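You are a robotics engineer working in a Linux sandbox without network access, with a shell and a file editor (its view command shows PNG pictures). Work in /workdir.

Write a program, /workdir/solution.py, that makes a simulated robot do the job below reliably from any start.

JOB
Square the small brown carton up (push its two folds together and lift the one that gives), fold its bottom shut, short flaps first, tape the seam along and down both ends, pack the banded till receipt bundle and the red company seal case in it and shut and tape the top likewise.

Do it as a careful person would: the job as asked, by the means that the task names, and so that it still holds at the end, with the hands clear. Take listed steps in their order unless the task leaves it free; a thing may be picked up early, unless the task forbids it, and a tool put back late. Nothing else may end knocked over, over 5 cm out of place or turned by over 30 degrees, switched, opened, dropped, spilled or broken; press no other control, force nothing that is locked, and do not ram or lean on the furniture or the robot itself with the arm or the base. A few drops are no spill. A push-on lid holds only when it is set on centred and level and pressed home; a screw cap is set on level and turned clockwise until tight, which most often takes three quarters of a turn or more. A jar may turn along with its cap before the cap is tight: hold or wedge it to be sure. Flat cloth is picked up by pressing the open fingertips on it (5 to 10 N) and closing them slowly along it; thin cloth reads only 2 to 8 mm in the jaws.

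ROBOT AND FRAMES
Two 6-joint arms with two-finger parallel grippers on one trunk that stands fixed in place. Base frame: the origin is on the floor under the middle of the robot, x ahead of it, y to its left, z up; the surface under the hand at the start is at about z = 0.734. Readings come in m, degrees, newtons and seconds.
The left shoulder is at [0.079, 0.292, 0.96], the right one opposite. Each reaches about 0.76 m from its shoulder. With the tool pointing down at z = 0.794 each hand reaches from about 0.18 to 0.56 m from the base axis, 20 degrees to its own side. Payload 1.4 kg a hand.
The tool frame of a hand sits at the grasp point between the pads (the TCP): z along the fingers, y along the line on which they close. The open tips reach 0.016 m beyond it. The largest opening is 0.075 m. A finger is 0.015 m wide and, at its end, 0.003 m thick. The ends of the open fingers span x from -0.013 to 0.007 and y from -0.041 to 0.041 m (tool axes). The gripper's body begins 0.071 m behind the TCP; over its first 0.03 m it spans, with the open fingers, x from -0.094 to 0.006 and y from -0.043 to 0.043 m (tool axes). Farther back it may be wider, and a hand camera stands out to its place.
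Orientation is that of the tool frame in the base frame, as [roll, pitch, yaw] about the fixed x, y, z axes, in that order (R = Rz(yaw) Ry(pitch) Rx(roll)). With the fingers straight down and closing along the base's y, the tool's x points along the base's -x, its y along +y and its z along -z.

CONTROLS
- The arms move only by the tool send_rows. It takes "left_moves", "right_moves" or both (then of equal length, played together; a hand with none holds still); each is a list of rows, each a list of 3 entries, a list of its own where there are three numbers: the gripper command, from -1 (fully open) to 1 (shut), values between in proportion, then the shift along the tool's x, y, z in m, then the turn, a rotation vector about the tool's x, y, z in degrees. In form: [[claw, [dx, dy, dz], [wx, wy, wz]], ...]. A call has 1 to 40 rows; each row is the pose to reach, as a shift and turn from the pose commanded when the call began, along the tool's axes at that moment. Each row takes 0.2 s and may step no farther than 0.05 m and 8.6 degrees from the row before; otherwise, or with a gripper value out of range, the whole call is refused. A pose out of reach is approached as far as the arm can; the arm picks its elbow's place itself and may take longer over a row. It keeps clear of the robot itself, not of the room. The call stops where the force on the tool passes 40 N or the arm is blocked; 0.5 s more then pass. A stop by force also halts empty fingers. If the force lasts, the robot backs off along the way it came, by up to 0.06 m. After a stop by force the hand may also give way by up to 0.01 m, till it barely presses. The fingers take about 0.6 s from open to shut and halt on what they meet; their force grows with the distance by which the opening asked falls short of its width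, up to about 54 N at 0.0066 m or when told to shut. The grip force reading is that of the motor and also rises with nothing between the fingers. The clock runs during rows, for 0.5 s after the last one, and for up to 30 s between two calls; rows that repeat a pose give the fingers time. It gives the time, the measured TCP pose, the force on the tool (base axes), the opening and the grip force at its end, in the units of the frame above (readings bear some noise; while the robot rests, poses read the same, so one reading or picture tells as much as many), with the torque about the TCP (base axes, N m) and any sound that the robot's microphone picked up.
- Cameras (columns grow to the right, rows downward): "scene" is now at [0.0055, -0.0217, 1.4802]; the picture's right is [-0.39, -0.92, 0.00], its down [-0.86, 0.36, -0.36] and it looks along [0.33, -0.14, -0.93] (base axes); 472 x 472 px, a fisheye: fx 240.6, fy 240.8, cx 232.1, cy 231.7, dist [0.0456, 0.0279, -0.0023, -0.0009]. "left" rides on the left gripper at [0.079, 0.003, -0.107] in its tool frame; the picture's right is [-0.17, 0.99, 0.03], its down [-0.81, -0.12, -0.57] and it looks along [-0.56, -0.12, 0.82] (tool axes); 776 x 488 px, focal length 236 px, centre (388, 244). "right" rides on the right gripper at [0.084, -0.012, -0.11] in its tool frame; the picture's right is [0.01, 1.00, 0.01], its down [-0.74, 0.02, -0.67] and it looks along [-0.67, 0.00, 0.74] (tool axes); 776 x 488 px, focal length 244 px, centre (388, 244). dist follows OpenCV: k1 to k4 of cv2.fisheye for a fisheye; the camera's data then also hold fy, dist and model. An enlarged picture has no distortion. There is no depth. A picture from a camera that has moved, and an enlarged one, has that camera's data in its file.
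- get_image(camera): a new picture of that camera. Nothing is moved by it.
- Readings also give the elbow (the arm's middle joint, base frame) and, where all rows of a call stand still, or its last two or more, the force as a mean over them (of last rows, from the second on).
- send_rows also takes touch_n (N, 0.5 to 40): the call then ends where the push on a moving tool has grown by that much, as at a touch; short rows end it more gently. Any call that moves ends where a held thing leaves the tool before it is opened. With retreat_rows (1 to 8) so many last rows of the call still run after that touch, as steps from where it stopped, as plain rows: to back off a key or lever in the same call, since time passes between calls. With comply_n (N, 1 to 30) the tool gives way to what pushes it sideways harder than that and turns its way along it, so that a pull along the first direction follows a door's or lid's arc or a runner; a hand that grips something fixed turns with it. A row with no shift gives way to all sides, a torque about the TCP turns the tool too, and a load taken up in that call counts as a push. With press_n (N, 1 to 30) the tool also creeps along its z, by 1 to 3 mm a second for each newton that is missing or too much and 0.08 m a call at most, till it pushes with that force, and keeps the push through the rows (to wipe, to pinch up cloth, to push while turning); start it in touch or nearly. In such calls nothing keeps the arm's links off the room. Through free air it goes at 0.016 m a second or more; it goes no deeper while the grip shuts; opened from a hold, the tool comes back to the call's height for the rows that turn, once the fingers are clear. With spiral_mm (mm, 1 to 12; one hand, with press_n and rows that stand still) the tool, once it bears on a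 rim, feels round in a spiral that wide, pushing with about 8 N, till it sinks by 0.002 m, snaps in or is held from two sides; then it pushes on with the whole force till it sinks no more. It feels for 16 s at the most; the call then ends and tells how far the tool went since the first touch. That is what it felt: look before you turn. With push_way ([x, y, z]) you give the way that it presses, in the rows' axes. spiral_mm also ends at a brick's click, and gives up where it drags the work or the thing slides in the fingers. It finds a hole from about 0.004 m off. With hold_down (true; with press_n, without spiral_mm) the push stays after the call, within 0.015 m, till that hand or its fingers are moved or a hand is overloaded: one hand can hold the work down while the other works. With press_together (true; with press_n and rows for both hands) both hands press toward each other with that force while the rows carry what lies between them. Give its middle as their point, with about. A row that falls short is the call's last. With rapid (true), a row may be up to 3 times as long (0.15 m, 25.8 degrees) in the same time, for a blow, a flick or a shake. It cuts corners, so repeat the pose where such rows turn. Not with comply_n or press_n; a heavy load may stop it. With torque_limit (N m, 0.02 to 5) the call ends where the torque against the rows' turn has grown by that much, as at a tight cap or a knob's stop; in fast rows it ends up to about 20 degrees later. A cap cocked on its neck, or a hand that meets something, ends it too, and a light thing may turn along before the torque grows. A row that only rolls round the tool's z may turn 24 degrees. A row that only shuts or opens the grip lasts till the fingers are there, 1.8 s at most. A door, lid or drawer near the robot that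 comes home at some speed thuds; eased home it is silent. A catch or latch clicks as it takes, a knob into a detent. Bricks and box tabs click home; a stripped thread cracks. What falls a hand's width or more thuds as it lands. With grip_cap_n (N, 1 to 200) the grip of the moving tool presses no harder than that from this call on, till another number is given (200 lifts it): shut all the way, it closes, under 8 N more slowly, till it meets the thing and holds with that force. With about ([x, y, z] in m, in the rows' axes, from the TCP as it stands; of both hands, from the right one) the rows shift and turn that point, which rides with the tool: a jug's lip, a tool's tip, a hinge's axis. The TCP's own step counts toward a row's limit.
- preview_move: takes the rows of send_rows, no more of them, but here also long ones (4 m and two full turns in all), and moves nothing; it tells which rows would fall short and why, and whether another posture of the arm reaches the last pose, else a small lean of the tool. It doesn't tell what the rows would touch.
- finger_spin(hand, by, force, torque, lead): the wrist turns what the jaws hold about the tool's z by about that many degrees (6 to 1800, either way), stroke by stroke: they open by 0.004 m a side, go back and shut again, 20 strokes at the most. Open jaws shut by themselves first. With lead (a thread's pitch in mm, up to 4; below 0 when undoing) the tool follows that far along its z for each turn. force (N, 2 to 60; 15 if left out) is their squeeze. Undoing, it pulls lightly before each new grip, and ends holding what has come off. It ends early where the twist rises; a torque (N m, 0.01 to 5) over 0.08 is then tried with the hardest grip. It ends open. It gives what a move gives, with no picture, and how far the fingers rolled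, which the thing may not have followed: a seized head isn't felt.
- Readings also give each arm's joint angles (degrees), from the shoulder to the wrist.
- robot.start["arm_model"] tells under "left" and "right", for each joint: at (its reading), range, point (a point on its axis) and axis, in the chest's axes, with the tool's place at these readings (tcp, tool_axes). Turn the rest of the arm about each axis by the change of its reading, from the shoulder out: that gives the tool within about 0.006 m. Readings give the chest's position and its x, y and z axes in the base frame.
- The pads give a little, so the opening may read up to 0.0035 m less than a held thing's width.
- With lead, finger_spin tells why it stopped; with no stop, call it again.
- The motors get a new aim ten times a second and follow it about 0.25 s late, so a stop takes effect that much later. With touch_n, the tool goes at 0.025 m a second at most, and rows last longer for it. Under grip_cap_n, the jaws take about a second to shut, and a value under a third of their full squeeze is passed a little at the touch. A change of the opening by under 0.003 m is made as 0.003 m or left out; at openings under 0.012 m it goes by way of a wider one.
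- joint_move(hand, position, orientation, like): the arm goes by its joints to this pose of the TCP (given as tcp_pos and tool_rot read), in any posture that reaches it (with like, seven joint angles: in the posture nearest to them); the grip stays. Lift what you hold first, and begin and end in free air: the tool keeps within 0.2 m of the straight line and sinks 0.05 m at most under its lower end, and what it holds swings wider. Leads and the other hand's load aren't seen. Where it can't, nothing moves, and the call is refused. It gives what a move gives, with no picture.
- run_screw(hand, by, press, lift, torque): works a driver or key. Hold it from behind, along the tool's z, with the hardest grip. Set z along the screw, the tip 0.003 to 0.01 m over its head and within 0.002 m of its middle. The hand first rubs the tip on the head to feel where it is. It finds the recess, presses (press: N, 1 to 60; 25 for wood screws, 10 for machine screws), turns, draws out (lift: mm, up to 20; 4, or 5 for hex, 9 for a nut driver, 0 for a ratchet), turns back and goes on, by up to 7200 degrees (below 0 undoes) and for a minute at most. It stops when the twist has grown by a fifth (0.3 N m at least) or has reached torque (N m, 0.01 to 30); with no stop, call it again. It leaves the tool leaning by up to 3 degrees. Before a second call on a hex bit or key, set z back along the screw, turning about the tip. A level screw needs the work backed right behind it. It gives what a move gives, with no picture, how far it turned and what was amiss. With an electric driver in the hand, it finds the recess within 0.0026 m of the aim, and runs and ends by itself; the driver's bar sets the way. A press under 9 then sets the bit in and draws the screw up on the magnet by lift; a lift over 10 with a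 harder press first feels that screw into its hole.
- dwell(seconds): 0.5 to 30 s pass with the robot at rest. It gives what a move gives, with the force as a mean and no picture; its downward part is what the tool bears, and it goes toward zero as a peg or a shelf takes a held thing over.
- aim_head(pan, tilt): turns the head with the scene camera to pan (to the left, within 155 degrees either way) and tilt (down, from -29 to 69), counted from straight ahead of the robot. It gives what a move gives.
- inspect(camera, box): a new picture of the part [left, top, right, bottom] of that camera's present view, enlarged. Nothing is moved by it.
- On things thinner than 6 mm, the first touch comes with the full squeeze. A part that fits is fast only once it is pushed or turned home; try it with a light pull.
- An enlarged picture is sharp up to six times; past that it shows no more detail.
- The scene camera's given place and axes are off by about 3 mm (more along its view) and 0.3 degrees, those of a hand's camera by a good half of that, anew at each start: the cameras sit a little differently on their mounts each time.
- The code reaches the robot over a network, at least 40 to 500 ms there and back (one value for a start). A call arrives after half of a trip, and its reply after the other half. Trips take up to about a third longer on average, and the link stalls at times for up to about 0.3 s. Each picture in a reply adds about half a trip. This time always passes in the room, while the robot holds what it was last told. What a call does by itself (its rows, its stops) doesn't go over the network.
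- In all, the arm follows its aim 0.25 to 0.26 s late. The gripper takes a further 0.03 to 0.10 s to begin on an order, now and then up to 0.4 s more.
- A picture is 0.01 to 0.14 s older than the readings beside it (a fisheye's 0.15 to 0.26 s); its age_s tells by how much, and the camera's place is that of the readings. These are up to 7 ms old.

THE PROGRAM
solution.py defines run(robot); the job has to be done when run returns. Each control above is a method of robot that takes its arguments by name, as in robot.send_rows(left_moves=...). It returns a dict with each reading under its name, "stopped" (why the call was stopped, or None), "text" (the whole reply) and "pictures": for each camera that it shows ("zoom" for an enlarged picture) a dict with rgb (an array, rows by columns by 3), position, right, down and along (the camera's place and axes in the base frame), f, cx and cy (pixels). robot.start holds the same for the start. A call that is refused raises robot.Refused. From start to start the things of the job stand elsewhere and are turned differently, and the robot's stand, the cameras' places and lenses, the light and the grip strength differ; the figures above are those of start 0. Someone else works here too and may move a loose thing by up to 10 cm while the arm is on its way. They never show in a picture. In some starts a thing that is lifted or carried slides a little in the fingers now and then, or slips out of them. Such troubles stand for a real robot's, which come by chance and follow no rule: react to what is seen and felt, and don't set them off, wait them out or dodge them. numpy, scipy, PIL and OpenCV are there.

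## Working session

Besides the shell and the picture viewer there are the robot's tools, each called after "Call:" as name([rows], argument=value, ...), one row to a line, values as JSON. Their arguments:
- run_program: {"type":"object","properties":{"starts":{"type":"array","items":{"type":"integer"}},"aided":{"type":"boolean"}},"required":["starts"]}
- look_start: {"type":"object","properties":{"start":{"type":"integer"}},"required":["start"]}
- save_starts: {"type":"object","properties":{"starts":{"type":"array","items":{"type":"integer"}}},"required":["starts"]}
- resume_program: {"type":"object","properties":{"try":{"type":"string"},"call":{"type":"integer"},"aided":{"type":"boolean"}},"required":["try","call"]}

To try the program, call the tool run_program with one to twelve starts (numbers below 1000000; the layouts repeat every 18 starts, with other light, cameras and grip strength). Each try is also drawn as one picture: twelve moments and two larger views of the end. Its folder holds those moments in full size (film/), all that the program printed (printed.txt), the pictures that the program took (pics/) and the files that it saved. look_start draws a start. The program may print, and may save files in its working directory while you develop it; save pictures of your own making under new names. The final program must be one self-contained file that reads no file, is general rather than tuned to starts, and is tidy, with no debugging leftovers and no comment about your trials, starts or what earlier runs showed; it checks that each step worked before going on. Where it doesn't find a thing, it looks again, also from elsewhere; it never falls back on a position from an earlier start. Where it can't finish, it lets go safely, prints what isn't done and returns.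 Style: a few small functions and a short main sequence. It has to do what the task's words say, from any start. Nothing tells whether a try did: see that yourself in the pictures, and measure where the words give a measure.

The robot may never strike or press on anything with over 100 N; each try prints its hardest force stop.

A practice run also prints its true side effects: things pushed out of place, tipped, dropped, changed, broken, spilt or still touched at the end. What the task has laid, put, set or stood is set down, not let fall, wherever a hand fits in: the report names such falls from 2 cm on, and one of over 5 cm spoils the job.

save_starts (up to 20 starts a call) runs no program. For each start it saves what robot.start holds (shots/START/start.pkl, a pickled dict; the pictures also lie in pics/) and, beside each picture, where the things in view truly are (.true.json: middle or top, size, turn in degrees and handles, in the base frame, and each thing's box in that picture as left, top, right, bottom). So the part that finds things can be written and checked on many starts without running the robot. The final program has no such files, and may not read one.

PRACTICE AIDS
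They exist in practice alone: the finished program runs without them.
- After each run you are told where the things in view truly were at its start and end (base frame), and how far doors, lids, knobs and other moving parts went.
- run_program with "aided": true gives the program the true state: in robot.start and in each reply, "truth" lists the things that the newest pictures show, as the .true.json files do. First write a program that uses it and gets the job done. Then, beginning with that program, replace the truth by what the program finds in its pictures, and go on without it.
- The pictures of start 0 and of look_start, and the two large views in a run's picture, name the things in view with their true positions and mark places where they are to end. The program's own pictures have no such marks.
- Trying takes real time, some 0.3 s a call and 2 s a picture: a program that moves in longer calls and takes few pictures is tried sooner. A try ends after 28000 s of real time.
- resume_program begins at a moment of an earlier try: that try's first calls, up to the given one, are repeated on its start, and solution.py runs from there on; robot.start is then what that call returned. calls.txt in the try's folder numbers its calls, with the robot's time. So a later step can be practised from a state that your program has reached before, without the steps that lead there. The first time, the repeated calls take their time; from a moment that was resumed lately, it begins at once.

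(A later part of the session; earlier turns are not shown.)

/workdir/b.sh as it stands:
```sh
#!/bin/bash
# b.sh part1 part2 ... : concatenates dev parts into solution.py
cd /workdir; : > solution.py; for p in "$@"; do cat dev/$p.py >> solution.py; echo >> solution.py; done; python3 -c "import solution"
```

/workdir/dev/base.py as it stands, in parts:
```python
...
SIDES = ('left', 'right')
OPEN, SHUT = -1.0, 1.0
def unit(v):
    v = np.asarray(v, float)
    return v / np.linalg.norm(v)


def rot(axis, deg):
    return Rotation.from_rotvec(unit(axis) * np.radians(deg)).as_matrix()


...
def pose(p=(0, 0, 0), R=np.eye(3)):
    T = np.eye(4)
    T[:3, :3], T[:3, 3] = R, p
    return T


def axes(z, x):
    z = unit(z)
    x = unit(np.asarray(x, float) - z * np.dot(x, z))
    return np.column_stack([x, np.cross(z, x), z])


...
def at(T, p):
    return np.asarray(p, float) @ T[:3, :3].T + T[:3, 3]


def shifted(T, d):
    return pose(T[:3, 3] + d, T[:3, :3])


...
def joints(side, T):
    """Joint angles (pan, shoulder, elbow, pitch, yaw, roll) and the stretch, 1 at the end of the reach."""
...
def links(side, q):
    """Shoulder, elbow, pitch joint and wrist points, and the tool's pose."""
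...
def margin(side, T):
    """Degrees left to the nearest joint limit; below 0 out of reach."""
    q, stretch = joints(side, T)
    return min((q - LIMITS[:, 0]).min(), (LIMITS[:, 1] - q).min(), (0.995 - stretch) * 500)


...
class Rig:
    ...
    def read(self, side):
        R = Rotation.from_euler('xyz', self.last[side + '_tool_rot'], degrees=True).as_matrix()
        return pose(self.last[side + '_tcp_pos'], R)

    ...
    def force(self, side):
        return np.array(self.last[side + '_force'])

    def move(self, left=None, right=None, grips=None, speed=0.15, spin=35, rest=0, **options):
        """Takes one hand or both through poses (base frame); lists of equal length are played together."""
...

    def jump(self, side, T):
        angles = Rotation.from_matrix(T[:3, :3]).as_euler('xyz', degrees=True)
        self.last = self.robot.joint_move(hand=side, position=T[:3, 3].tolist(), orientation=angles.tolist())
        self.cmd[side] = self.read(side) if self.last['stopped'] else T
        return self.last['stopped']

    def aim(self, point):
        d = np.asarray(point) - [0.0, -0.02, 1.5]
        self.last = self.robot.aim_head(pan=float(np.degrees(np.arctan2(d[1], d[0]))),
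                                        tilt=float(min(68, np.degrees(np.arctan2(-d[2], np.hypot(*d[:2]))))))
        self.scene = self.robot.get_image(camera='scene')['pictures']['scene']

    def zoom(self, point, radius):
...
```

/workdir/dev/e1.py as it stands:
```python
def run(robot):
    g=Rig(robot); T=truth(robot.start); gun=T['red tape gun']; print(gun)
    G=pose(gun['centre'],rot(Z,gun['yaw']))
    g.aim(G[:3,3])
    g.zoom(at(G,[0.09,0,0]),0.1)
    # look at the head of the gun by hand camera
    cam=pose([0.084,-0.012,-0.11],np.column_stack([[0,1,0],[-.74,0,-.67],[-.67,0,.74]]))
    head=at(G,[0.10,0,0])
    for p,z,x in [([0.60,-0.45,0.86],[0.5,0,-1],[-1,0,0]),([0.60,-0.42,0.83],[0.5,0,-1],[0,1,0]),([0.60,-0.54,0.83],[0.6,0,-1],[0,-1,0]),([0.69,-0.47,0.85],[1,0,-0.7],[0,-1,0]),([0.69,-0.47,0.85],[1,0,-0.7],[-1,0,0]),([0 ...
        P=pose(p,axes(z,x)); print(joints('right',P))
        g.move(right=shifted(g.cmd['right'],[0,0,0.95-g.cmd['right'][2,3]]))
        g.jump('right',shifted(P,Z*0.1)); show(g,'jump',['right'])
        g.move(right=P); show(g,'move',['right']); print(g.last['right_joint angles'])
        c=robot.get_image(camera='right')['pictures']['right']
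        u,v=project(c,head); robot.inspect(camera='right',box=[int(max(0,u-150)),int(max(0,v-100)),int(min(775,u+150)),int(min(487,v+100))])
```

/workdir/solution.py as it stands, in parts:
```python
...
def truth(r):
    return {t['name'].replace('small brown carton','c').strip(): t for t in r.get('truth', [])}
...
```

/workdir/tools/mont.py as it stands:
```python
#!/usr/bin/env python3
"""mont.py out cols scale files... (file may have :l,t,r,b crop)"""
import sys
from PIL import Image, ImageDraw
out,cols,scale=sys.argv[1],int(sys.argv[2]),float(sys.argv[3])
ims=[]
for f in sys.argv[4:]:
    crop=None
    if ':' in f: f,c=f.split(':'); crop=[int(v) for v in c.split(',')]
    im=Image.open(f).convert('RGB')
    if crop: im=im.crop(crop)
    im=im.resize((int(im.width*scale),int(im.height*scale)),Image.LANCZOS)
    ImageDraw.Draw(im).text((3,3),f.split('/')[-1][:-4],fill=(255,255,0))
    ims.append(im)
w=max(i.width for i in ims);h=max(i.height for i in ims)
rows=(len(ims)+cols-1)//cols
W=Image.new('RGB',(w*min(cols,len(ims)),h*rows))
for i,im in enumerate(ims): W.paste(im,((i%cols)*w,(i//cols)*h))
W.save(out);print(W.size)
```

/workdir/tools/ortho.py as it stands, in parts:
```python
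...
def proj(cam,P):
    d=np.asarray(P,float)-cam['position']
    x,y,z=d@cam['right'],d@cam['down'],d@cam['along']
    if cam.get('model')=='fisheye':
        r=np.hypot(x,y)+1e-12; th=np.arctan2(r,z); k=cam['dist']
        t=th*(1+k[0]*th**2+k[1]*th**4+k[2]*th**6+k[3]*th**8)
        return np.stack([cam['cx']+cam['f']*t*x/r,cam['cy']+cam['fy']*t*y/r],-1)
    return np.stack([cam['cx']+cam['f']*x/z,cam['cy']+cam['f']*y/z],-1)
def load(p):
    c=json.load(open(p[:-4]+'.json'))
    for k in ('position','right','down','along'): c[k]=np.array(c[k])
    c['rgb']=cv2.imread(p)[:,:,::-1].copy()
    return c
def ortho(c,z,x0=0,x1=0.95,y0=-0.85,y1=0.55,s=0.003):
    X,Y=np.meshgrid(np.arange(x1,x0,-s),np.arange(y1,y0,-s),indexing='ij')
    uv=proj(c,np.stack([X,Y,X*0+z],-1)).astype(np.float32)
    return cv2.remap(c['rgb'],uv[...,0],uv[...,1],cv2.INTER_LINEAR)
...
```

```bash
cd /workdir; python3 - <<'E'
s=open('dev/base.py').read()
s=s.replace("    def jump(self","""    def swing(self, left=None, right=None, **options):
        \"\"\"Like move, but by the joints.\"\"\"
        ways = {}
        for s, w in zip(SIDES, (left, right)):
            if w is not None:
                q = [joints(s, T)[0] for T in [self.cmd[s], *np.reshape(w, (-1, 4, 4))]]
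                ways[s] = [links(s, a + (b - a) * t)[1] for a, b in zip(q, q[1:]) for t in np.arange(1, 9) / 8]
        return self.move(**ways, **options)

    def jump(self""")
open('dev/base.py','w').write(s)
s=open('dev/e1.py').read()
s=s.replace("        g.move(right=shifted(g.cmd['right'],[0,0,0.95-g.cmd['right'][2,3]]))\n","")
s=s.replace("g.jump('right',shifted(P,Z*0.1))","g.swing(right=shifted(P,[-0.05,0,0.08]))")
s+="        g.move(right=shifted(P,[-0.05,0,0.08]))\n"
open('dev/e1.py','w').write(s)
E
./b.sh base dbg e1
```

```text
(no output)
```

Call:
run_program(starts=[11], aided=true)

```text
start 11: the program ran to its end; ended at 59 s after 33 calls; force stops 0; side effects: none; picture: runs/004_start11/film.png
truly, at the start (base frame, m): small brown carton middle [0.516, -0.062, 0.739], turned -95.0 degrees; banded till receipt bundle middle [0.648, 0.311, 0.762], turned 46.0 degrees; small brown carton inside top [0.471, -0.058, 0.815], turned -95.0 degrees; red company seal case middle [0.524, 0.325, 0.755], turned -95.0 degrees; small brown carton back bottom flap middle [0.415, -0.204, 0.748], turned to 0.0 degrees (shut 90.0, open 0.0); small brown carton back wall middle [0.504, -0.211, 0.748], turned to 178.0 degrees (shut 90.0, open 0.0); red tape gun middle [0.595, -0.471, 0.766], turned 5.0 degrees
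truly, at the end (base frame, m): small brown carton middle [0.516, -0.062, 0.739], turned -95.0 degrees; banded till receipt bundle middle [0.648, 0.311, 0.762], turned 46.0 degrees; small brown carton inside top [0.471, -0.058, 0.815], turned -95.0 degrees; red company seal case middle [0.524, 0.325, 0.755], turned -95.0 degrees; red tape gun middle [0.595, -0.471, 0.766], turned 5.0 degrees; small brown carton back top flap middle [0.592, -0.218, 0.748], turned to 0.0 degrees (shut 90.0, open 0.0); small brown carton back wall middle [0.504, -0.211, 0.748], turned to 178.0 degrees (shut 90.0, open 0.0); carton leaflet middle [0.8, -0.126, 0.87], turned -78.0 degrees; small brown carton back bottom flap middle [0.415, -0.204, 0.748], turned to 0.0 degrees (shut 90.0, open 0.0); small brown carton front top flap middle [0.604, -0.069, 0.739], turned to 0.0 degrees (shut 90.0, open 0.0)
truly, parts that move: small brown carton back bottom flap turns from 90 (shut) to 0 (open) degrees: 0 at the start, 0 to 0 on the way, 0 at the end; small brown carton back wall turns from 90 (shut) to 0 (open) degrees: 178 at the start, 178 to 178 on the way, 178 at the end; small brown carton back top flap turns from 90 (shut) to 0 (open) degrees: 0 at the start, 0 to 0 on the way, 0 at the end; small brown carton front top flap turns from 90 (shut) to 0 (open) degrees: 0 at the start, 0 to 0 on the way, 0 at the end; small brown carton left top flap turns from 90 (shut) to 0 (open) degrees: 0 at the start, 0 to 0 on the way, 0 at the end; small brown carton left wall turns from 90 (shut) to 0 (open) degrees: 2 at the start, 2 to 2 on the way, 2 at the end; small brown carton front bottom flap turns from 90 (shut) to 0 (open) degrees: 0 at the start, 0 to 0 on the way, 0 at the end;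 small brown carton right top flap turns from 90 (shut) to 0 (open) degrees: -0 at the start, -0 to -0 on the way, -0 at the end
{'name': 'red tape gun', 'centre': [0.595, -0.471, 0.766], 'size': [0.307, 0.125, 0.058], 'yaw': 5.0, 'tilt': 0, 'foot_top_z': [0.737, 0.795], 'handles': [[0.503, -0.497, 0.766]]}
(array([-16.5255,  57.6931,  47.4274,  49.2689,   7.3082, -14.8623]), np.float64(0.9571717968905277))
jump r t7 p [ 0.541  -0.4547  0.9417] err [-9.  -4.7  1.7] [-0.9  1.5 -0.1] F [-10.9   3.4  -3.3] op 0.075 0.0 
move r t9 p [ 0.5904 -0.4536  0.8618] err [-9.6 -3.6  1.8] [-0.1  1.3  0.2] F [-14.3   3.5  -1.2] op 0.075 0.1 
[-17.1, 56.3, 0.0, 49.4, 50.1, 82.9, -15.7]
(array([-19.4524,  50.5644,  72.2305,  31.9631,   8.5651,  72.4688]), np.float64(0.8726918567422797))
jump r t17 p [ 0.5485 -0.4171  0.896 ] err [ -1.5   2.9 -14. ] [-0.9  2.5  2.1] F [10.9 -2.3  0.7] op 0.075 0.1 
move r t18 p [ 0.5892 -0.4211  0.8322] err [-10.8  -1.1   2.2] [-0.1  1.4  0.5] F [-10.8   3.3   0.1] op 0.075 0.1 
[-19.8, 49.0, 0.0, 73.8, 33.3, 81.6, 71.4]
(array([ -23.2703,   50.5033,   74.3408,   26.2928,   11.7278, -110.2424]), np.float64(0.8635557801937788))
jump r t29 p [ 0.5479 -0.5379  0.8973] err [ -2.1   2.1 -12.7] [ 1.2  1.9 -1.9] F [ 8.4 -3.7  0.3] op 0.075 0.0 
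move r t31 p [ 0.5924 -0.5391  0.8305] err [-7.6  0.9  0.5] [0.5 1.1 0.6] F [-10.6   4.7   0.3] op 0.075 0.1 
[-23.7, 49.6, 0.0, 75.2, 27.8, 77.8, -111.1]
(array([-14.2541,  53.5759,  80.7312,  -8.4689,  11.6372, -98.2888]), np.float64(0.8341181434751271))
jump r t36 p [ 0.6381 -0.4722  0.9232] err [-1.9 -2.2 -6.8] [-0.5  1.9  0.2] F [ 6.8 -2.2 -0.4] op 0.075 0.0 
move r t38 p [ 0.682  -0.4719  0.8495] err [-8.  -1.9 -0.5] [0.1 1.5 0.5] F [-10.4   2.    2.1] op 0.075 0.1 
[-14.8, 52.3, 0.0, 82.0, -6.8, 77.7, -99.2]
(array([-18.1192,  58.5742,  61.7939,   6.0044,  14.7604, -10.6279]), np.float64(0.9134716499234572))
jump r t45 p [ 0.6408 -0.4689  0.9386] err [0.8 1.1 8.6] [-2.8 -1.1  0.8] F [-11.6   5.2  -2.4] op 0.075 0.0 
move r t47 p [ 0.6807 -0.4718  0.8489] err [-9.3 -1.8 -1.1] [-0.2  1.5  0.4] F [-13.9   3.5   0.8] op 0.075 0.1 
[-18.5, 57.2, 0.0, 63.7, 7.1, 75.0, -11.6]
(array([-22.4877,  60.241 ,  69.6592,  -2.7524,  18.2608,  76.6457]), np.float64(0.8834239216872538))
jump r t54 p [ 0.6413 -0.4581  0.9162] err [ 1.3  1.9 -3.8] [-2.   1.   0.8] F [ 6.9 -2.1  1.3] op 0.075 0.0 
move r t56 p [ 0.6822 -0.4576  0.8421] err [-7.8  2.4  2.1] [0.1 1.  0.8] F [-11.1   4.2   2.5] op 0.075 0.2 
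[-22.6, 58.5, 0.0, 71.7, -1.7, 71.2, 75.7]
```

```bash
cd /workdir; ls runs/004_start11/pics/*.png | xargs -n1 basename | tr '\n' ' '; tools/mont.py /tmp/m.png 2 1 $(ls runs/004_start11/pics/*zoom.png | tail -6)
```

```text
000_left.png 000_right.png 000_scene.png 002_scene.png 003_zoom.png 007_right.png 008_zoom.png 014_right.png 015_zoom.png 020_right.png 021_zoom.png 026_right.png 027_zoom.png 032_right.png 033_zoom.png 038_right.png 039_zoom.png (1552, 1464)
```

View /tmp/m.png

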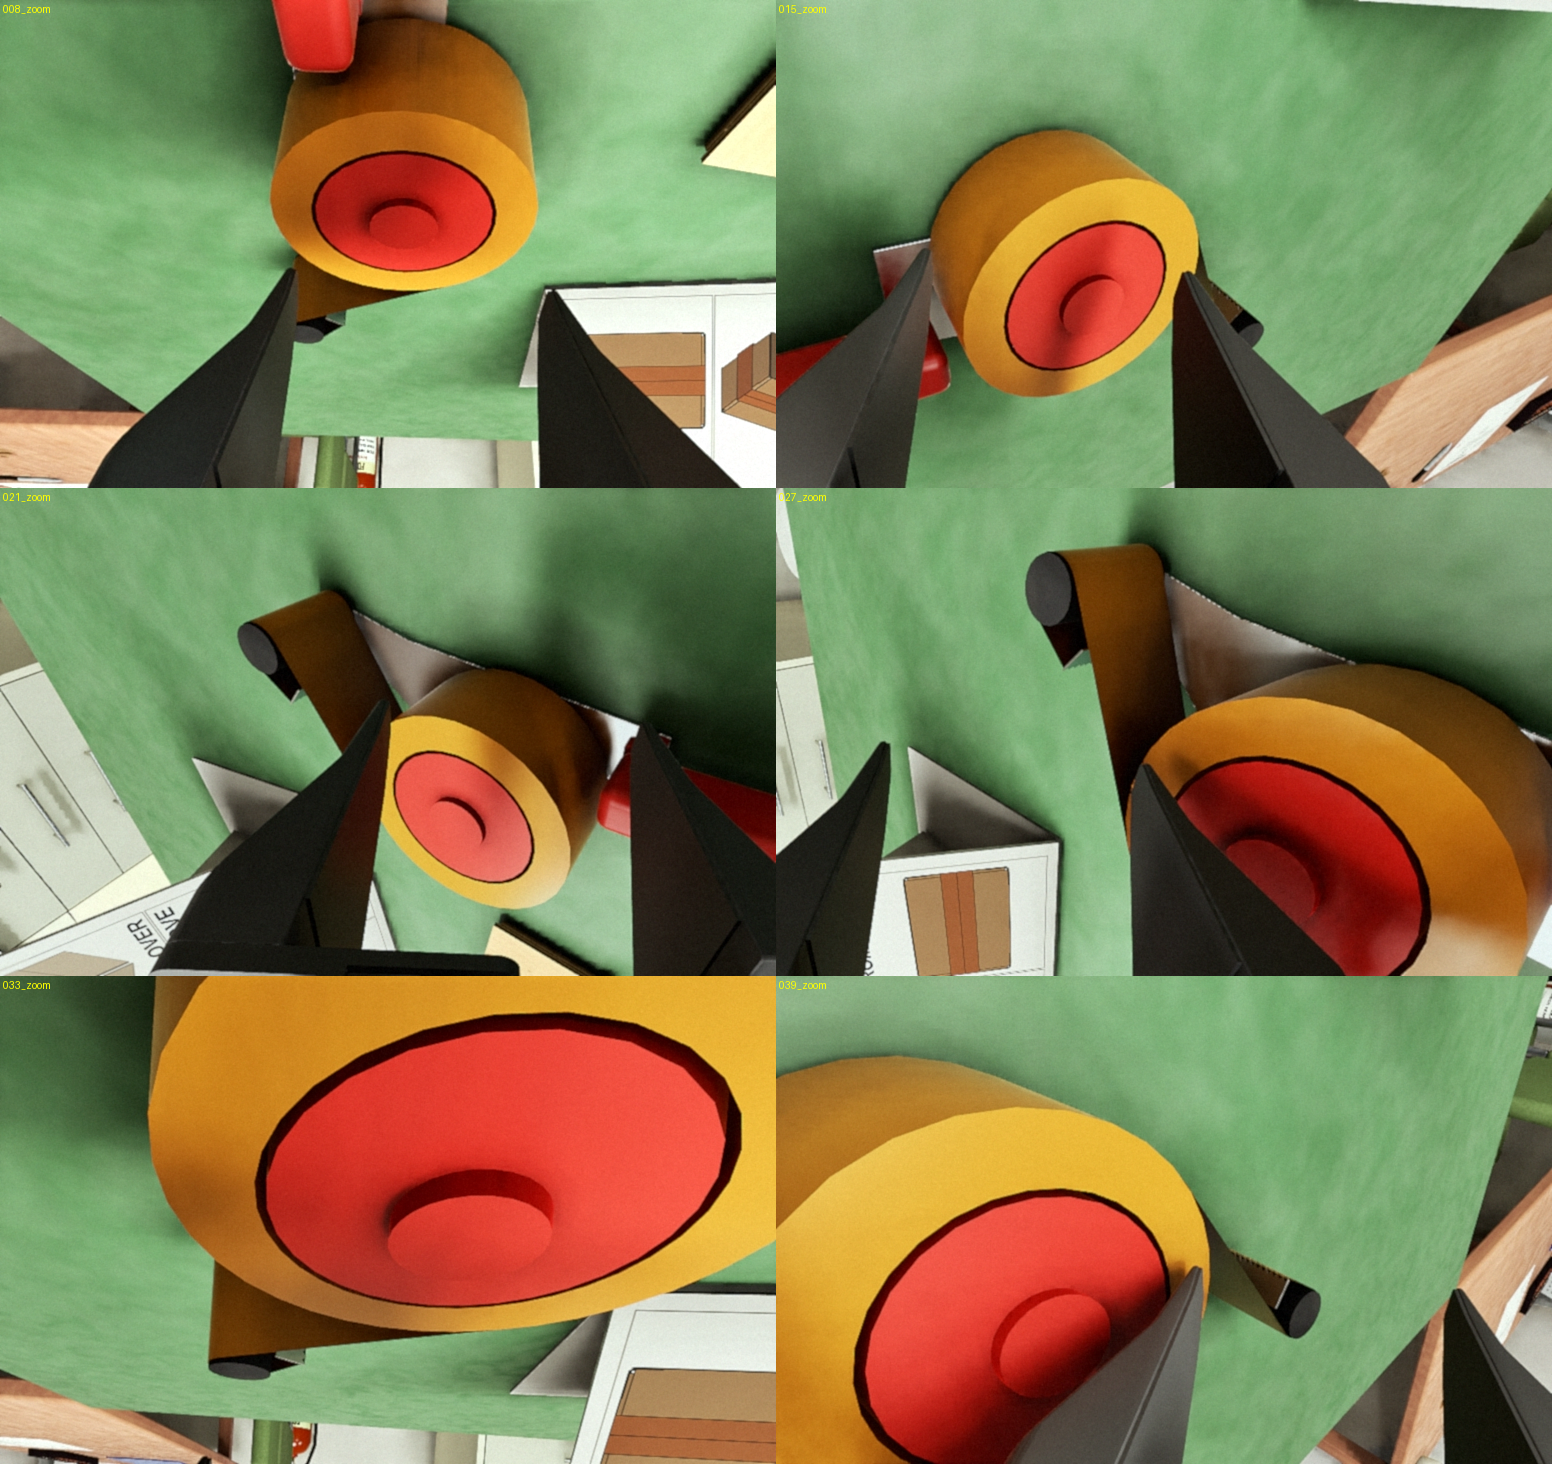

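```bash
cd /workdir; cat > /tmp/g.py <<'E'
import sys; sys.path+=['tools','dev']
from ortho import *; from base import *
G=pose([0.595,-0.471,0.737],rot(Z,5))
def view(p,z,x0,x1,y0,y1,s,step):
    c=load(p)
    Xg,Yg=np.meshgrid(np.arange(x0,x1,s),np.arange(y1,y0,-s))
    uv=proj(c,at(G,np.stack([Xg,Yg,Xg*0+z],-1))).astype(np.float32)
    o=cv2.remap(c['rgb'],uv[...,0],uv[...,1],cv2.INTER_CUBIC); o=(255*(o/255.)**0.7).astype(np.uint8); o2=o.copy()
    for x in np.arange(x0,x1,step):
        cv2.line(o2,(int((x-x0)/s),0),(int((x-x0)/s),2000),(255,255,255),1); cv2.putText(o,'%d'%round(x*1000),(int((x-x0)/s),12),0,0.4,(255,255,0))
    for y in np.arange(y0,y1,step):
        cv2.line(o2,(0,int((y1-y)/s)),(2000,int((y1-y)/s)),(255,255,255),1); cv2.putText(o,'%d'%round(y*1000),(0,int((y1-y)/s)),0,0.4,(255,255,0))
    return cv2.addWeighted(o,0.75,o2,0.25,0)
a=view('runs/002_start11/pics/002_zoom.png',0.054,-0.18,0.18,-0.08,0.08,0.00025,0.02)
b=view('runs/004_start11/pics/003_zoom.png',0.054,0.08,0.18,-0.08,0.02,0.1/480,0.01)
c=view('runs/004_start11/pics/027_zoom.png',0.054,0.08,0.18,-0.08,0.02,0.1/480,0.01)
d=view('runs/004_start11/pics/039_zoom.png',0.054,0.08,0.18,-0.08,0.02,0.1/480,0.01)
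cv2.imwrite('/tmp/m.png',np.vstack([a[:,:1440],np.hstack([i[:480,:480] for i in (b,c,d)])])[:,:,::-1])
E
python3 /tmp/g.py
```

```text
(no output)
```

View /tmp/m.png

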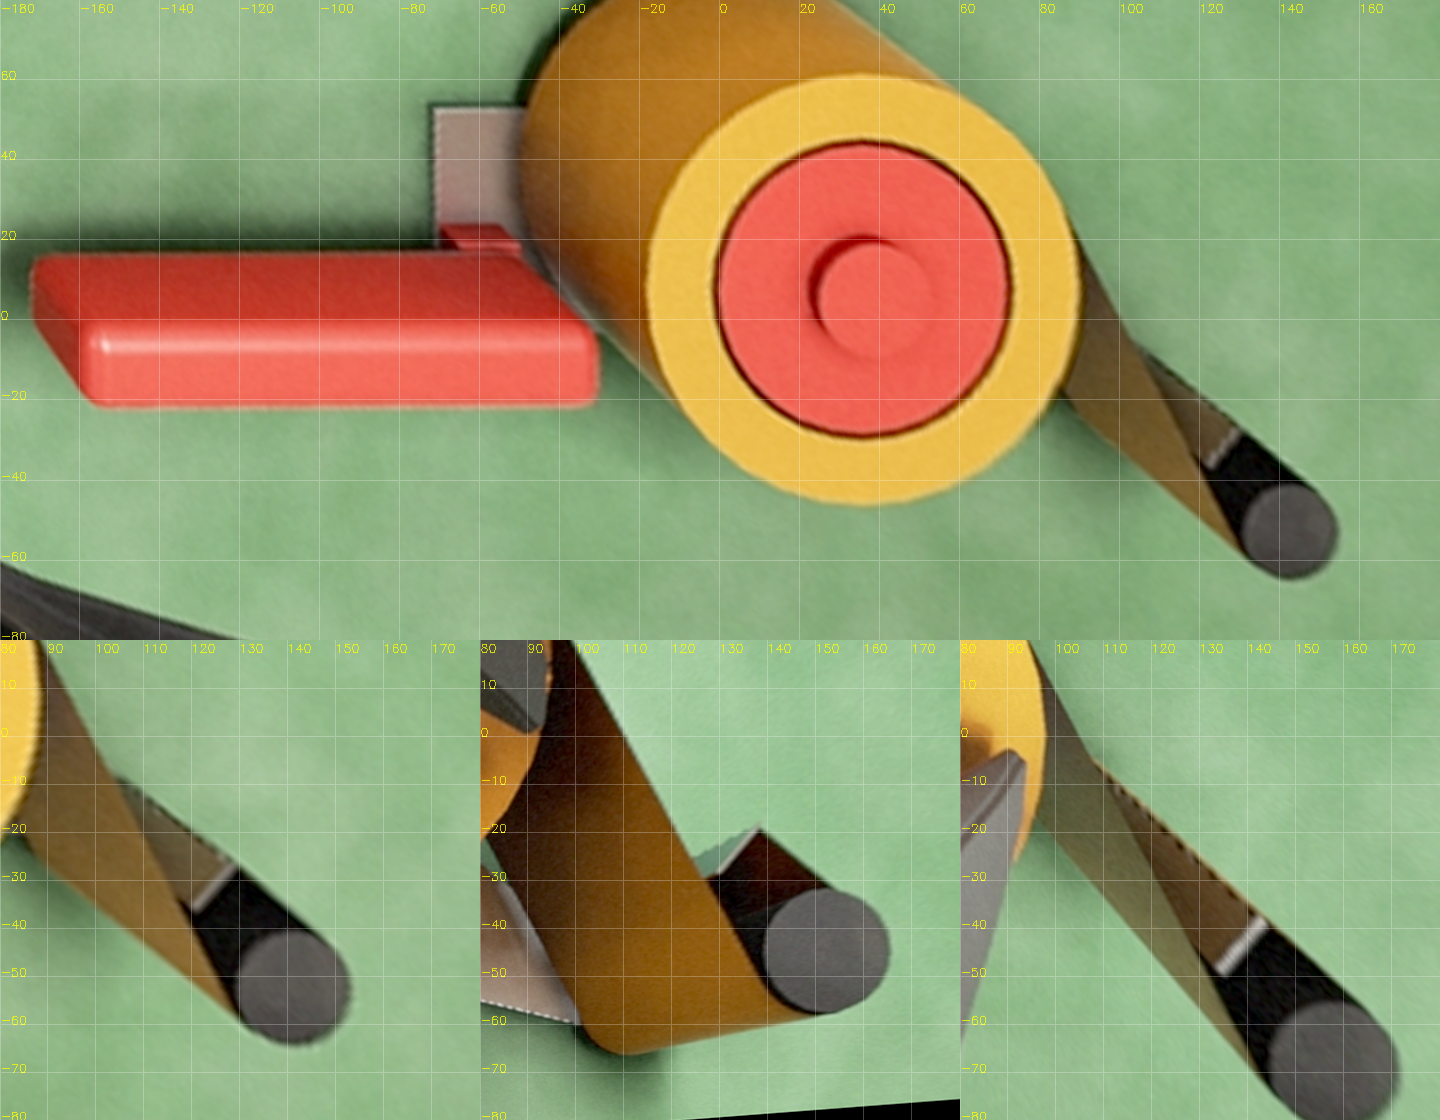

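```bash
cd /workdir
cat > dev/e2.py <<'E'
import pickle
def run(robot):
    g=Rig(robot); T=truth(robot.start); log=[]
    rng=np.random.default_rng(1)
    c=T['c']; C=pose(c['centre'],rot(Z,c['yaw'])); mid=at(C,[0.075,0,0])
    park={s:links(s,[sg*60,0,100,75,0,0])[1] for s,sg in zip(SIDES,(1,-1))}
    g.swing(left=park['left'],right=park['right'],speed=0.22)
    g.aim([0.4,-0.05,0.8])
    for p,z,x in [([0.45,0.05,0.95],[0.4,1,0.3],[-1,0,0]),([0.45,0.05,0.95],[0.4,1,0.3],[0.6,0,-0.8])]:
        P=pose(p,axes(z,x))
        if x[0]<0: P=pose(p,axes(z,np.cross(unit([0.43,0,-0.55]),z)*-1))
        print(joints('right',P))
        g.swing(right=P,speed=0.22); g.zoom(at(P,[-0.03,0,-0.12]),0.17); log.append(('shape',g.read('right')))
    g.move(grips={'right':SHUT},rest=4); g.zoom(at(P,[-0.03,0,-0.05]),0.09); log.append(('shape',g.read('right')))
    g.move(grips={'right':OPEN},rest=2)
    for s in ('right','left'):
        n=0
        while n<22:
            z=unit([rng.uniform(-0.3,1.2),rng.uniform(-1.2,1.2),-1]); R=axes(z,rng.normal(size=3))
            look=R@unit([-0.3,0,1])
            if look[2]>-0.6: continue
            campos=mid-look*rng.uniform(0.26,0.34)
            P=pose(campos-R@[0.08,0,-0.11],R)
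            if margin(s,P)<6 or P[2,3]<0.82: continue
            q0,q1=joints(s,g.cmd[s])[0],joints(s,P)[0]
            if min(links(s,q0+(q1-q0)*t)[1][2,3] for t in np.linspace(0,1,20))<0.82: continue
            n+=1
            g.swing(**{s:P},speed=0.22,spin=42)
            r1=g.read(s)
            g.last=robot.get_image(camera=s)
            log.append((s,q0,q1,r1,g.read(s),g.last[s+'_joint angles'],g.force(s)))
        g.swing(**{s:park[s]},speed=0.22)
    g.zoom(mid,0.25)
    pickle.dump((log,T),open('log.pkl','wb'))
E
./b.sh base dbg e2
```

```text
(no output)
```

Call:
run_program(starts=[12,30], aided=true)

```text
start 12: the program crashed; ended at 23 s after 12 calls; force stops 0; side effects: none; picture: runs/005_start12/film.png
truly, at the start (base frame, m): small brown carton middle [0.396, 0.0, 0.738], turned -90.0 degrees; banded till receipt bundle middle [0.459, 0.316, 0.761], turned 58.0 degrees; small brown carton inside top [0.352, 0.0, 0.815], turned -90.0 degrees; red company seal case middle [0.366, 0.337, 0.755], turned 81.0 degrees; red tape gun middle [0.381, -0.451, 0.765], turned 17.0 degrees; small brown carton right wall middle [0.397, -0.18, 0.741], turned to 2.0 degrees (shut 90.0, open 0.0); small brown carton right bottom flap middle [0.312, -0.18, 0.741], turned to -0.0 degrees (shut 90.0, open 0.0); small brown carton right top flap middle [0.482, -0.18, 0.741], turned to -0.0 degrees (shut 90.0, open 0.0); small brown carton back wall middle [0.397, -0.15, 0.747], turned to 178.0 degrees (shut 90.0, open 0.0); small brown carton back bottom flap middle [0.308, -0.15, 0.747], turned to 0.0 degrees (shut 90.0, open 0.0); small brown carton back top flap middle [0.486, -0.149, 0.747], turned to 0.0 degrees (shut 90.0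, open 0.0); outgoing goods tray middle [0.437, 0.282, 0.742], turned 104.0 degrees
truly, at the end (base frame, m): small brown carton middle [0.396, 0.0, 0.738], turned -90.0 degrees; banded till receipt bundle middle [0.459, 0.316, 0.761], turned 58.0 degrees; small brown carton inside top [0.352, 0.0, 0.815], turned -90.0 degrees; red company seal case middle [0.366, 0.337, 0.755], turned 81.0 degrees; small brown carton back wall middle [0.397, -0.15, 0.747], turned to 178.0 degrees (shut 90.0, open 0.0); small brown carton back bottom flap middle [0.308, -0.15, 0.747], turned to 0.0 degrees (shut 90.0, open 0.0); small brown carton back top flap middle [0.486, -0.149, 0.747], turned to 0.0 degrees (shut 90.0, open 0.0); small brown carton front bottom flap middle [0.308, 0.0, 0.738], turned to 0.0 degrees (shut 90.0, open 0.0); small brown carton left wall middle [0.396, 0.03, 0.745], turned to 2.0 degrees (shut 90.0, open 0.0); small brown carton front top flap middle [0.485, 0.0, 0.738], turned to 0.0 degrees (shut 90.0, open 0.0); small brown carton left bottom flap middle [0.311, 0.03, 0.745], turned to 0.0 degrees (shut 90.0, open 0.0); small brown carton left top flap middle [0.481, 0.031, 0.745], turned to 0.0 degrees (shut 90.0, open 0.0); red tape gun middle [0.381, -0.451, 0.765], turned 17.0 degrees; carton leaflet middle [0.698, -0.124, 0.869], turned -82.0 degrees; outgoing goods tray middle [0.437, 0.282, 0.742], turned 104.0 degrees
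truly, parts that move: small brown carton right wall turns from 90 (shut) to 0 (open) degrees: 2 at the start, 2 to 2 on the way, 2 at the end; small brown carton right bottom flap turns from 90 (shut) to 0 (open) degrees: -0 at the start, -0 to -0 on the way, -0 at the end; small brown carton right top flap turns from 90 (shut) to 0 (open) degrees: -0 at the start, -0 to -0 on the way, -0 at the end; small brown carton back wall turns from 90 (shut) to 0 (open) degrees: 178 at the start, 178 to 178 on the way, 178 at the end; small brown carton back bottom flap turns from 90 (shut) to 0 (open) degrees: 0 at the start, 0 to 0 on the way, 0 at the end; small brown carton back top flap turns from 90 (shut) to 0 (open) degrees: 0 at the start, 0 to 0 on the way, 0 at the end; small brown carton left top flap turns from 90 (shut) to 0 (open) degrees: 0 at the start, 0 to 0 on the way, 0 at the end; small brown carton front top flap turns from 90 (shut) to 0 (open) degrees: 0 at the start, 0 to 0 on the way, 0 at the end
(array([ 26.6465,  50.0305, 117.0449, -97.4911,  39.7155,  68.496 ]), np.float64(0.6208210302838838))
(array([  33.5487,   43.4056,  128.6868, -100.7983,   33.2101,  -23.3482]), np.float64(0.5381775897493717))
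Traceback (most recent call last):
  File "solution.py", line 248, in run
    log.append((s,q0,q1,r1,g.read(s),g.last[s+'_joint angles'],g.force(s)))
                           ~~~~~~^^^
  File "solution.py", line 137, in read
    R = Rotation.from_euler('xyz', self.last[side + '_tool_rot'], degrees=True).as_matrix()
                                   ~~~~~~~~~^^^^^^^^^^^^^^^^^^^^
KeyError: 'right_tool_rot'

start 30: the program crashed; ended at 23 s after 12 calls; force stops 0; side effects: none; picture: runs/005_start30/film.png
truly, at the start (base frame, m): small brown carton middle [0.396, 0.0, 0.738], turned -90.0 degrees; banded till receipt bundle middle [0.459, 0.316, 0.761], turned 58.0 degrees; small brown carton inside top [0.352, 0.0, 0.815], turned -90.0 degrees; red company seal case middle [0.366, 0.337, 0.755], turned 81.0 degrees; small brown carton left bottom flap middle [0.311, 0.03, 0.745], turned to 0.0 degrees (shut 90.0, open 0.0); small brown carton front bottom flap middle [0.308, 0.0, 0.738], turned to 0.0 degrees (shut 90.0, open 0.0); small brown carton back bottom flap middle [0.308, -0.15, 0.747], turned to 0.0 degrees (shut 90.0, open 0.0); outgoing goods tray middle [0.437, 0.282, 0.742], turned 104.0 degrees; small brown carton left wall middle [0.396, 0.03, 0.745], turned to 2.0 degrees (shut 90.0, open 0.0); small brown carton back wall middle [0.397, -0.15, 0.747], turned to 178.0 degrees (shut 90.0, open 0.0); small brown carton left top flap middle [0.481, 0.031, 0.745], turned to 0.0 degrees (shut 90.0, open 0.0); small brown carton front top flap middle [0.485, 0.0, 0.738], turned to 0.0 degrees (shut 90.0, open 0.0); small brown carton back top flap middle [0.486, -0.149, 0.747], turned to 0.0 degrees (shut 90.0, open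 0.0)
truly, at the end (base frame, m): small brown carton middle [0.396, 0.0, 0.738], turned -90.0 degrees; banded till receipt bundle middle [0.459, 0.316, 0.761], turned 58.0 degrees; small brown carton inside top [0.352, 0.0, 0.815], turned -90.0 degrees; red company seal case middle [0.366, 0.337, 0.755], turned 81.0 degrees; small brown carton back wall middle [0.397, -0.15, 0.747], turned to 178.0 degrees (shut 90.0, open 0.0); small brown carton back bottom flap middle [0.308, -0.15, 0.747], turned to 0.0 degrees (shut 90.0, open 0.0); small brown carton back top flap middle [0.486, -0.149, 0.747], turned to 0.0 degrees (shut 90.0, open 0.0); small brown carton front bottom flap middle [0.308, 0.0, 0.738], turned to 0.0 degrees (shut 90.0, open 0.0); small brown carton left wall middle [0.396, 0.03, 0.745], turned to 2.0 degrees (shut 90.0, open 0.0); small brown carton front top flap middle [0.485, 0.0, 0.738], turned to 0.0 degrees (shut 90.0, open 0.0); small brown carton left bottom flap middle [0.311, 0.03, 0.745], turned to 0.0 degrees (shut 90.0, open 0.0); small brown carton left top flap middle [0.481, 0.031, 0.745], turned to 0.0 degrees (shut 90.0, open 0.0); red tape gun middle [0.381, -0.451, 0.765], turned 17.0 degrees; carton leaflet middle [0.698, -0.124, 0.869], turned -82.0 degrees; outgoing goods tray middle [0.437, 0.282, 0.742], turned 104.0 degrees
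truly, parts that move: small brown carton left bottom flap turns from 90 (shut) to 0 (open) degrees: 0 at the start, 0 to 0 on the way, 0 at the end; small brown carton front bottom flap turns from 90 (shut) to 0 (open) degrees: 0 at the start, 0 to 0 on the way, 0 at the end; small brown carton back bottom flap turns from 90 (shut) to 0 (open) degrees: 0 at the start, 0 to 0 on the way, 0 at the end; small brown carton left wall turns from 90 (shut) to 0 (open) degrees: 2 at the start, 2 to 2 on the way, 2 at the end; small brown carton back wall turns from 90 (shut) to 0 (open) degrees: 178 at the start, 178 to 178 on the way, 178 at the end; small brown carton left top flap turns from 90 (shut) to 0 (open) degrees: 0 at the start, 0 to 0 on the way, 0 at the end; small brown carton front top flap turns from 90 (shut) to 0 (open) degrees: 0 at the start, 0 to 0 on the way, 0 at the end; small brown carton back top flap turns from 90 (shut) to 0 (open) degrees: 0 at the start, 0 to 0 on the way, 0 at the end
(array([ 26.6465,  50.0305, 117.0449, -97.4911,  39.7155,  68.496 ]), np.float64(0.6208210302838838))
(array([  33.5487,   43.4056,  128.6868, -100.7983,   33.2101,  -23.3482]), np.float64(0.5381775897493717))
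Traceback (most recent call last):
  File "solution.py", line 248, in run
    log.append((s,q0,q1,r1,g.read(s),g.last[s+'_joint angles'],g.force(s)))
                           ~~~~~~^^^
  File "solution.py", line 137, in read
    R = Rotation.from_euler('xyz', self.last[side + '_tool_rot'], degrees=True).as_matrix()
                                   ~~~~~~~~~^^^^^^^^^^^^^^^^^^^^
KeyError: 'right_tool_rot'
```

```bash
cd /workdir; python3 - <<'E'
s=open('dev/e2.py').read()
s=s.replace("g.last=robot.get_image(camera=s)","g.last=robot.dwell(seconds=0.5); robot.get_image(camera=s)")
a=s.index("    for p,z,x in"); b=s.index("    for s in ('right','left')")
s=s[:a]+"""    for q in ([20,20,110,-50,45,80],[20,20,110,-50,45,-10]):
        P=links('right',q)[1]
        view=unit(P[:3,3]-g.scene['position'])
        z=unit(P[:3,2]-view*(P[:3,2]@view)); x=np.cross(view,z) if q[5]>0 else view
        P=pose(P[:3,3],axes(z,x*np.sign(x@P[:3,0]))); print(joints('right',P))
        g.swing(right=P,speed=0.22); g.zoom(at(P,[-0.03,0,-0.12]),0.17); log.append(('shape',g.read('right')))
    g.move(grips={'right':SHUT},rest=4); g.zoom(at(P,[-0.03,0,-0.05]),0.09); log.append(('shape',g.read('right')))
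    g.move(grips={'right':OPEN},rest=2)
"""+s[b:]
open('dev/e2.py','w').write(s)
E
./b.sh base dbg e2; cd dev; python3 -c "
from base import *
for q in ([20,20,110,-50,45,80],[20,20,110,-50,45,-10]):
        P=links('right',q)[1]
        view=unit(P[:3,3]-[0.02,-0.02,1.5])
        z=unit(P[:3,2]-view*(P[:3,2]@view)); x=np.cross(view,z) if q[5]>0 else view
        P=pose(P[:3,3],axes(z,x*np.sign(x@P[:3,0]))); print(P[:3,3],joints('right',P))"
```

```text
[0.47523976 0.00902477 1.11677066] (array([ 18.76340038,  30.43321225, 104.89584133, -77.9295885 ,
        54.13296187,  70.07652684]), np.float64(0.7002502549602547))
[ 0.52733079 -0.01080733  1.08755231] (array([ 18.72290507,  31.0126309 , 111.0457469 , -82.05351098,
        54.04290576, -23.66949852]), np.float64(0.660969288033312))
```

Call:
run_program(starts=[12,30], aided=true)

```text
start 12: the program ran to its end; ended at 230 s after 145 calls; force stops 0; side effects: returns back is still touched; picture: runs/006_start12/film.png
truly, at the start (base frame, m): small brown carton middle [0.396, 0.0, 0.738], turned -90.0 degrees; banded till receipt bundle middle [0.459, 0.316, 0.761], turned 58.0 degrees; small brown carton inside top [0.352, 0.0, 0.815], turned -90.0 degrees; red company seal case middle [0.366, 0.337, 0.755], turned 81.0 degrees; red tape gun middle [0.381, -0.451, 0.765], turned 17.0 degrees; small brown carton right wall middle [0.397, -0.18, 0.741], turned to 2.0 degrees (shut 90.0, open 0.0); small brown carton right bottom flap middle [0.312, -0.18, 0.741], turned to -0.0 degrees (shut 90.0, open 0.0); small brown carton right top flap middle [0.482, -0.18, 0.741], turned to -0.0 degrees (shut 90.0, open 0.0); small brown carton back wall middle [0.397, -0.15, 0.747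], turned to 178.0 degrees (shut 90.0, open 0.0); small brown carton back bottom flap middle [0.308, -0.15, 0.747], turned to 0.0 degrees (shut 90.0, open 0.0); small brown carton back top flap middle [0.486, -0.149, 0.747], turned to 0.0 degrees (shut 90.0, open 0.0); outgoing goods tray middle [0.437, 0.282, 0.742], turned 104.0 degrees
truly, at the end (base frame, m): small brown carton middle [0.411, -0.048, 0.738], turned -114.0 degrees; banded till receipt bundle middle [0.459, 0.316, 0.761], turned 58.0 degrees; small brown carton inside top [0.37, -0.03, 0.815], turned -114.0 degrees; red company seal case middle [0.366, 0.337, 0.755], turned 81.0 degrees; small brown carton back wall middle [0.351, -0.186, 0.747], turned to 178.0 degrees (shut 90.0, open 0.0); small brown carton back top flap middle [0.433, -0.221, 0.747], turned to 0.1 degrees (shut 90.0, open 0.0); small brown carton front top flap middle [0.492, -0.084, 0.738], turned to 0.0 degrees (shut 90.0, open 0.0); small brown carton left wall middle [0.423, -0.021, 0.745], turned to 2.0 degrees (shut 90.0, open 0.0); small brown carton right wall middle [0.339, -0.214, 0.741], turned to 2.0 degrees (shut 90.0, open 0.0); small brown carton left top flap middle [0.501, -0.055, 0.744], turned to 0.4 degrees (shut 90.0, open 0.0); small brown carton right top flap middle [0.417, -0.247, 0.741], turned to -0.0 degrees (shut 90.0, open 0.0); small brown carton back bottom flap middle [0.27, -0.15, 0.747], turned to 0.0 degrees (shut 90.0, open 0.0); small brown carton front bottom flap middle [0.33, -0.013, 0.738], turned to 0.0 degrees (shut 90.0, open 0.0); small brown carton left bottom flap middle [0.345, 0.013, 0.745], turned to 0.0 degrees (shut 90.0, open 0.0); small brown carton right bottom flap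 middle [0.261, -0.179, 0.741], turned to -0.0 degrees (shut 90.0, open 0.0); carton leaflet middle [0.698, -0.124, 0.869], turned -82.0 degrees
truly, parts that move: small brown carton right wall turns from 90 (shut) to 0 (open) degrees: 2 at the start, 2 to 2 on the way, 2 at the end; small brown carton right bottom flap turns from 90 (shut) to 0 (open) degrees: -0 at the start, -0 to -0 on the way, -0 at the end; small brown carton right top flap turns from 90 (shut) to 0 (open) degrees: -0 at the start, -0 to -0 on the way, -0 at the end; small brown carton back wall turns from 90 (shut) to 0 (open) degrees: 178 at the start, 178 to 178 on the way, 178 at the end; small brown carton back bottom flap turns from 90 (shut) to 0 (open) degrees: 0 at the start, 0 to 0 on the way, 0 at the end; small brown carton back top flap turns from 90 (shut) to 0 (open) degrees: 0 at the start, 0 to 0.1 on the way, 0.1 at the end; small brown carton left top flap turns from 90 (shut) to 0 (open) degrees: 0 at the start, 0 to 0.4 on the way, 0.4 at the end; small brown carton front top flap turns from 90 (shut) to 0 (open) degrees: 0 at the start, 0 to 0 on the way, 0 at the end
(array([ 18.8309,  29.1548, 105.516 , -75.3725,  54.0282,  67.2756]), np.float64(0.69637853597155))
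(array([ 18.9039,  29.9907, 111.6139, -79.7934,  53.7428, -26.3223]), np.float64(0.6572425342565215))

start 30: the program ran to its end; ended at 229 s after 145 calls; force stops 0; side effects: returns left top is still touched; picture: runs/006_start30/film.png
truly, at the start (base frame, m): small brown carton middle [0.396, 0.0, 0.738], turned -90.0 degrees; banded till receipt bundle middle [0.459, 0.316, 0.761], turned 58.0 degrees; small brown carton inside top [0.352, 0.0, 0.815], turned -90.0 degrees; red company seal case middle [0.366, 0.337, 0.755], turned 81.0 degrees; small brown carton left bottom flap middle [0.311, 0.03, 0.745], turned to 0.0 degrees (shut 90.0, open 0.0); small brown carton front bottom flap middle [0.308, 0.0, 0.738], turned to 0.0 degrees (shut 90.0, open 0.0); small brown carton back bottom flap middle [0.308, -0.15, 0.747], turned to 0.0 degrees (shut 90.0, open 0.0); outgoing goods tray middle [0.437, 0.282, 0.742], turned 104.0 degrees; small brown carton left wall middle [0.396, 0.03, 0.745], turned to 2.0 degrees (shut 90.0, open 0.0); small brown carton back wall middle [0.397, -0.15, 0.747], turned to 178.0 degrees (shut 90.0, open 0.0); small brown carton left top flap middle [0.481, 0.031, 0.745], turned to 0.0 degrees (shut 90.0, open 0.0); small brown carton front top flap middle [0.485, 0.0, 0.738], turned to 0.0 degrees (shut 90.0, open 0.0); small brown carton back top flap middle [0.486, -0.149, 0.747], turned to 0.0 degrees (shut 90.0, open 0.0)
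truly, at the end (base frame, m): small brown carton middle [0.328, -0.113, 0.738], turned -82.0 degrees; banded till receipt bundle middle [0.459, 0.316, 0.761], turned 58.0 degrees; small brown carton inside top [0.284, -0.119, 0.815], turned -82.0 degrees; red company seal case middle [0.366, 0.337, 0.755], turned 81.0 degrees; small brown carton front top flap middle [0.416, -0.101, 0.738], turned to 0.0 degrees (shut 90.0, open 0.0); small brown carton left top flap middle [0.408, -0.072, 0.744], turned to 0.4 degrees (shut 90.0, open 0.0); small brown carton left wall middle [0.324, -0.083, 0.745], turned to 2.0 degrees (shut 90.0, open 0.0); small brown carton back top flap middle [0.436, -0.25, 0.747], turned to 0.0 degrees (shut 90.0, open 0.0); small brown carton back wall middle [0.348, -0.262, 0.747], turned to 178.0 degrees (shut 90.0, open 0.0); small brown carton front bottom flap middle [0.24, -0.125, 0.738], turned to 0.0 degrees (shut 90.0, open 0.0); small brown carton left bottom flap middle [0.24, -0.094, 0.744], turned to 0.2 degrees (shut 90.0, open 0.0); small brown carton back bottom flap middle [0.26, -0.273, 0.747], turned to 0.0 degrees (shut 90.0, open 0.0); small brown carton right bottom flap middle [0.268, -0.303, 0.741], turned to -0.0 degrees (shut 90.0, open 0.0); red tape gun middle [0.381, -0.451, 0.765], turned 17.0 degrees; carton leaflet middle [0.698, -0.124, 0.869], turned -82.0 degrees; outgoing goods tray middle [0.437, 0.282, 0.742], turned 104.0 degrees
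truly, parts that move: small brown carton left bottom flap turns from 90 (shut) to 0 (open) degrees: 0 at the start, 0 to 0.2 on the way, 0.2 at the end; small brown carton front bottom flap turns from 90 (shut) to 0 (open) degrees: 0 at the start, 0 to 0 on the way, 0 at the end; small brown carton back bottom flap turns from 90 (shut) to 0 (open) degrees: 0 at the start, 0 to 0 on the way, 0 at the end; small brown carton left wall turns from 90 (shut) to 0 (open) degrees: 2 at the start, 2 to 2 on the way, 2 at the end; small brown carton back wall turns from 90 (shut) to 0 (open) degrees: 178 at the start, 178 to 178 on the way, 178 at the end; small brown carton left top flap turns from 90 (shut) to 0 (open) degrees: 0 at the start, 0 to 0.4 on the way, 0.4 at the end; small brown carton front top flap turns from 90 (shut) to 0 (open) degrees: 0 at the start, 0 to 0 on the way, 0 at the end; small brown carton back top flap turns from 90 (shut) to 0 (open) degrees: 0 at the start, 0 to 0 on the way, 0 at the end
(array([ 18.8315,  29.1395, 105.5213, -75.3413,  54.0305,  67.2313]), np.float64(0.6963456000408685))
(array([ 18.9059,  29.9801, 111.6198, -79.7684,  53.7423, -26.3636]), np.float64(0.657204136092378))
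```

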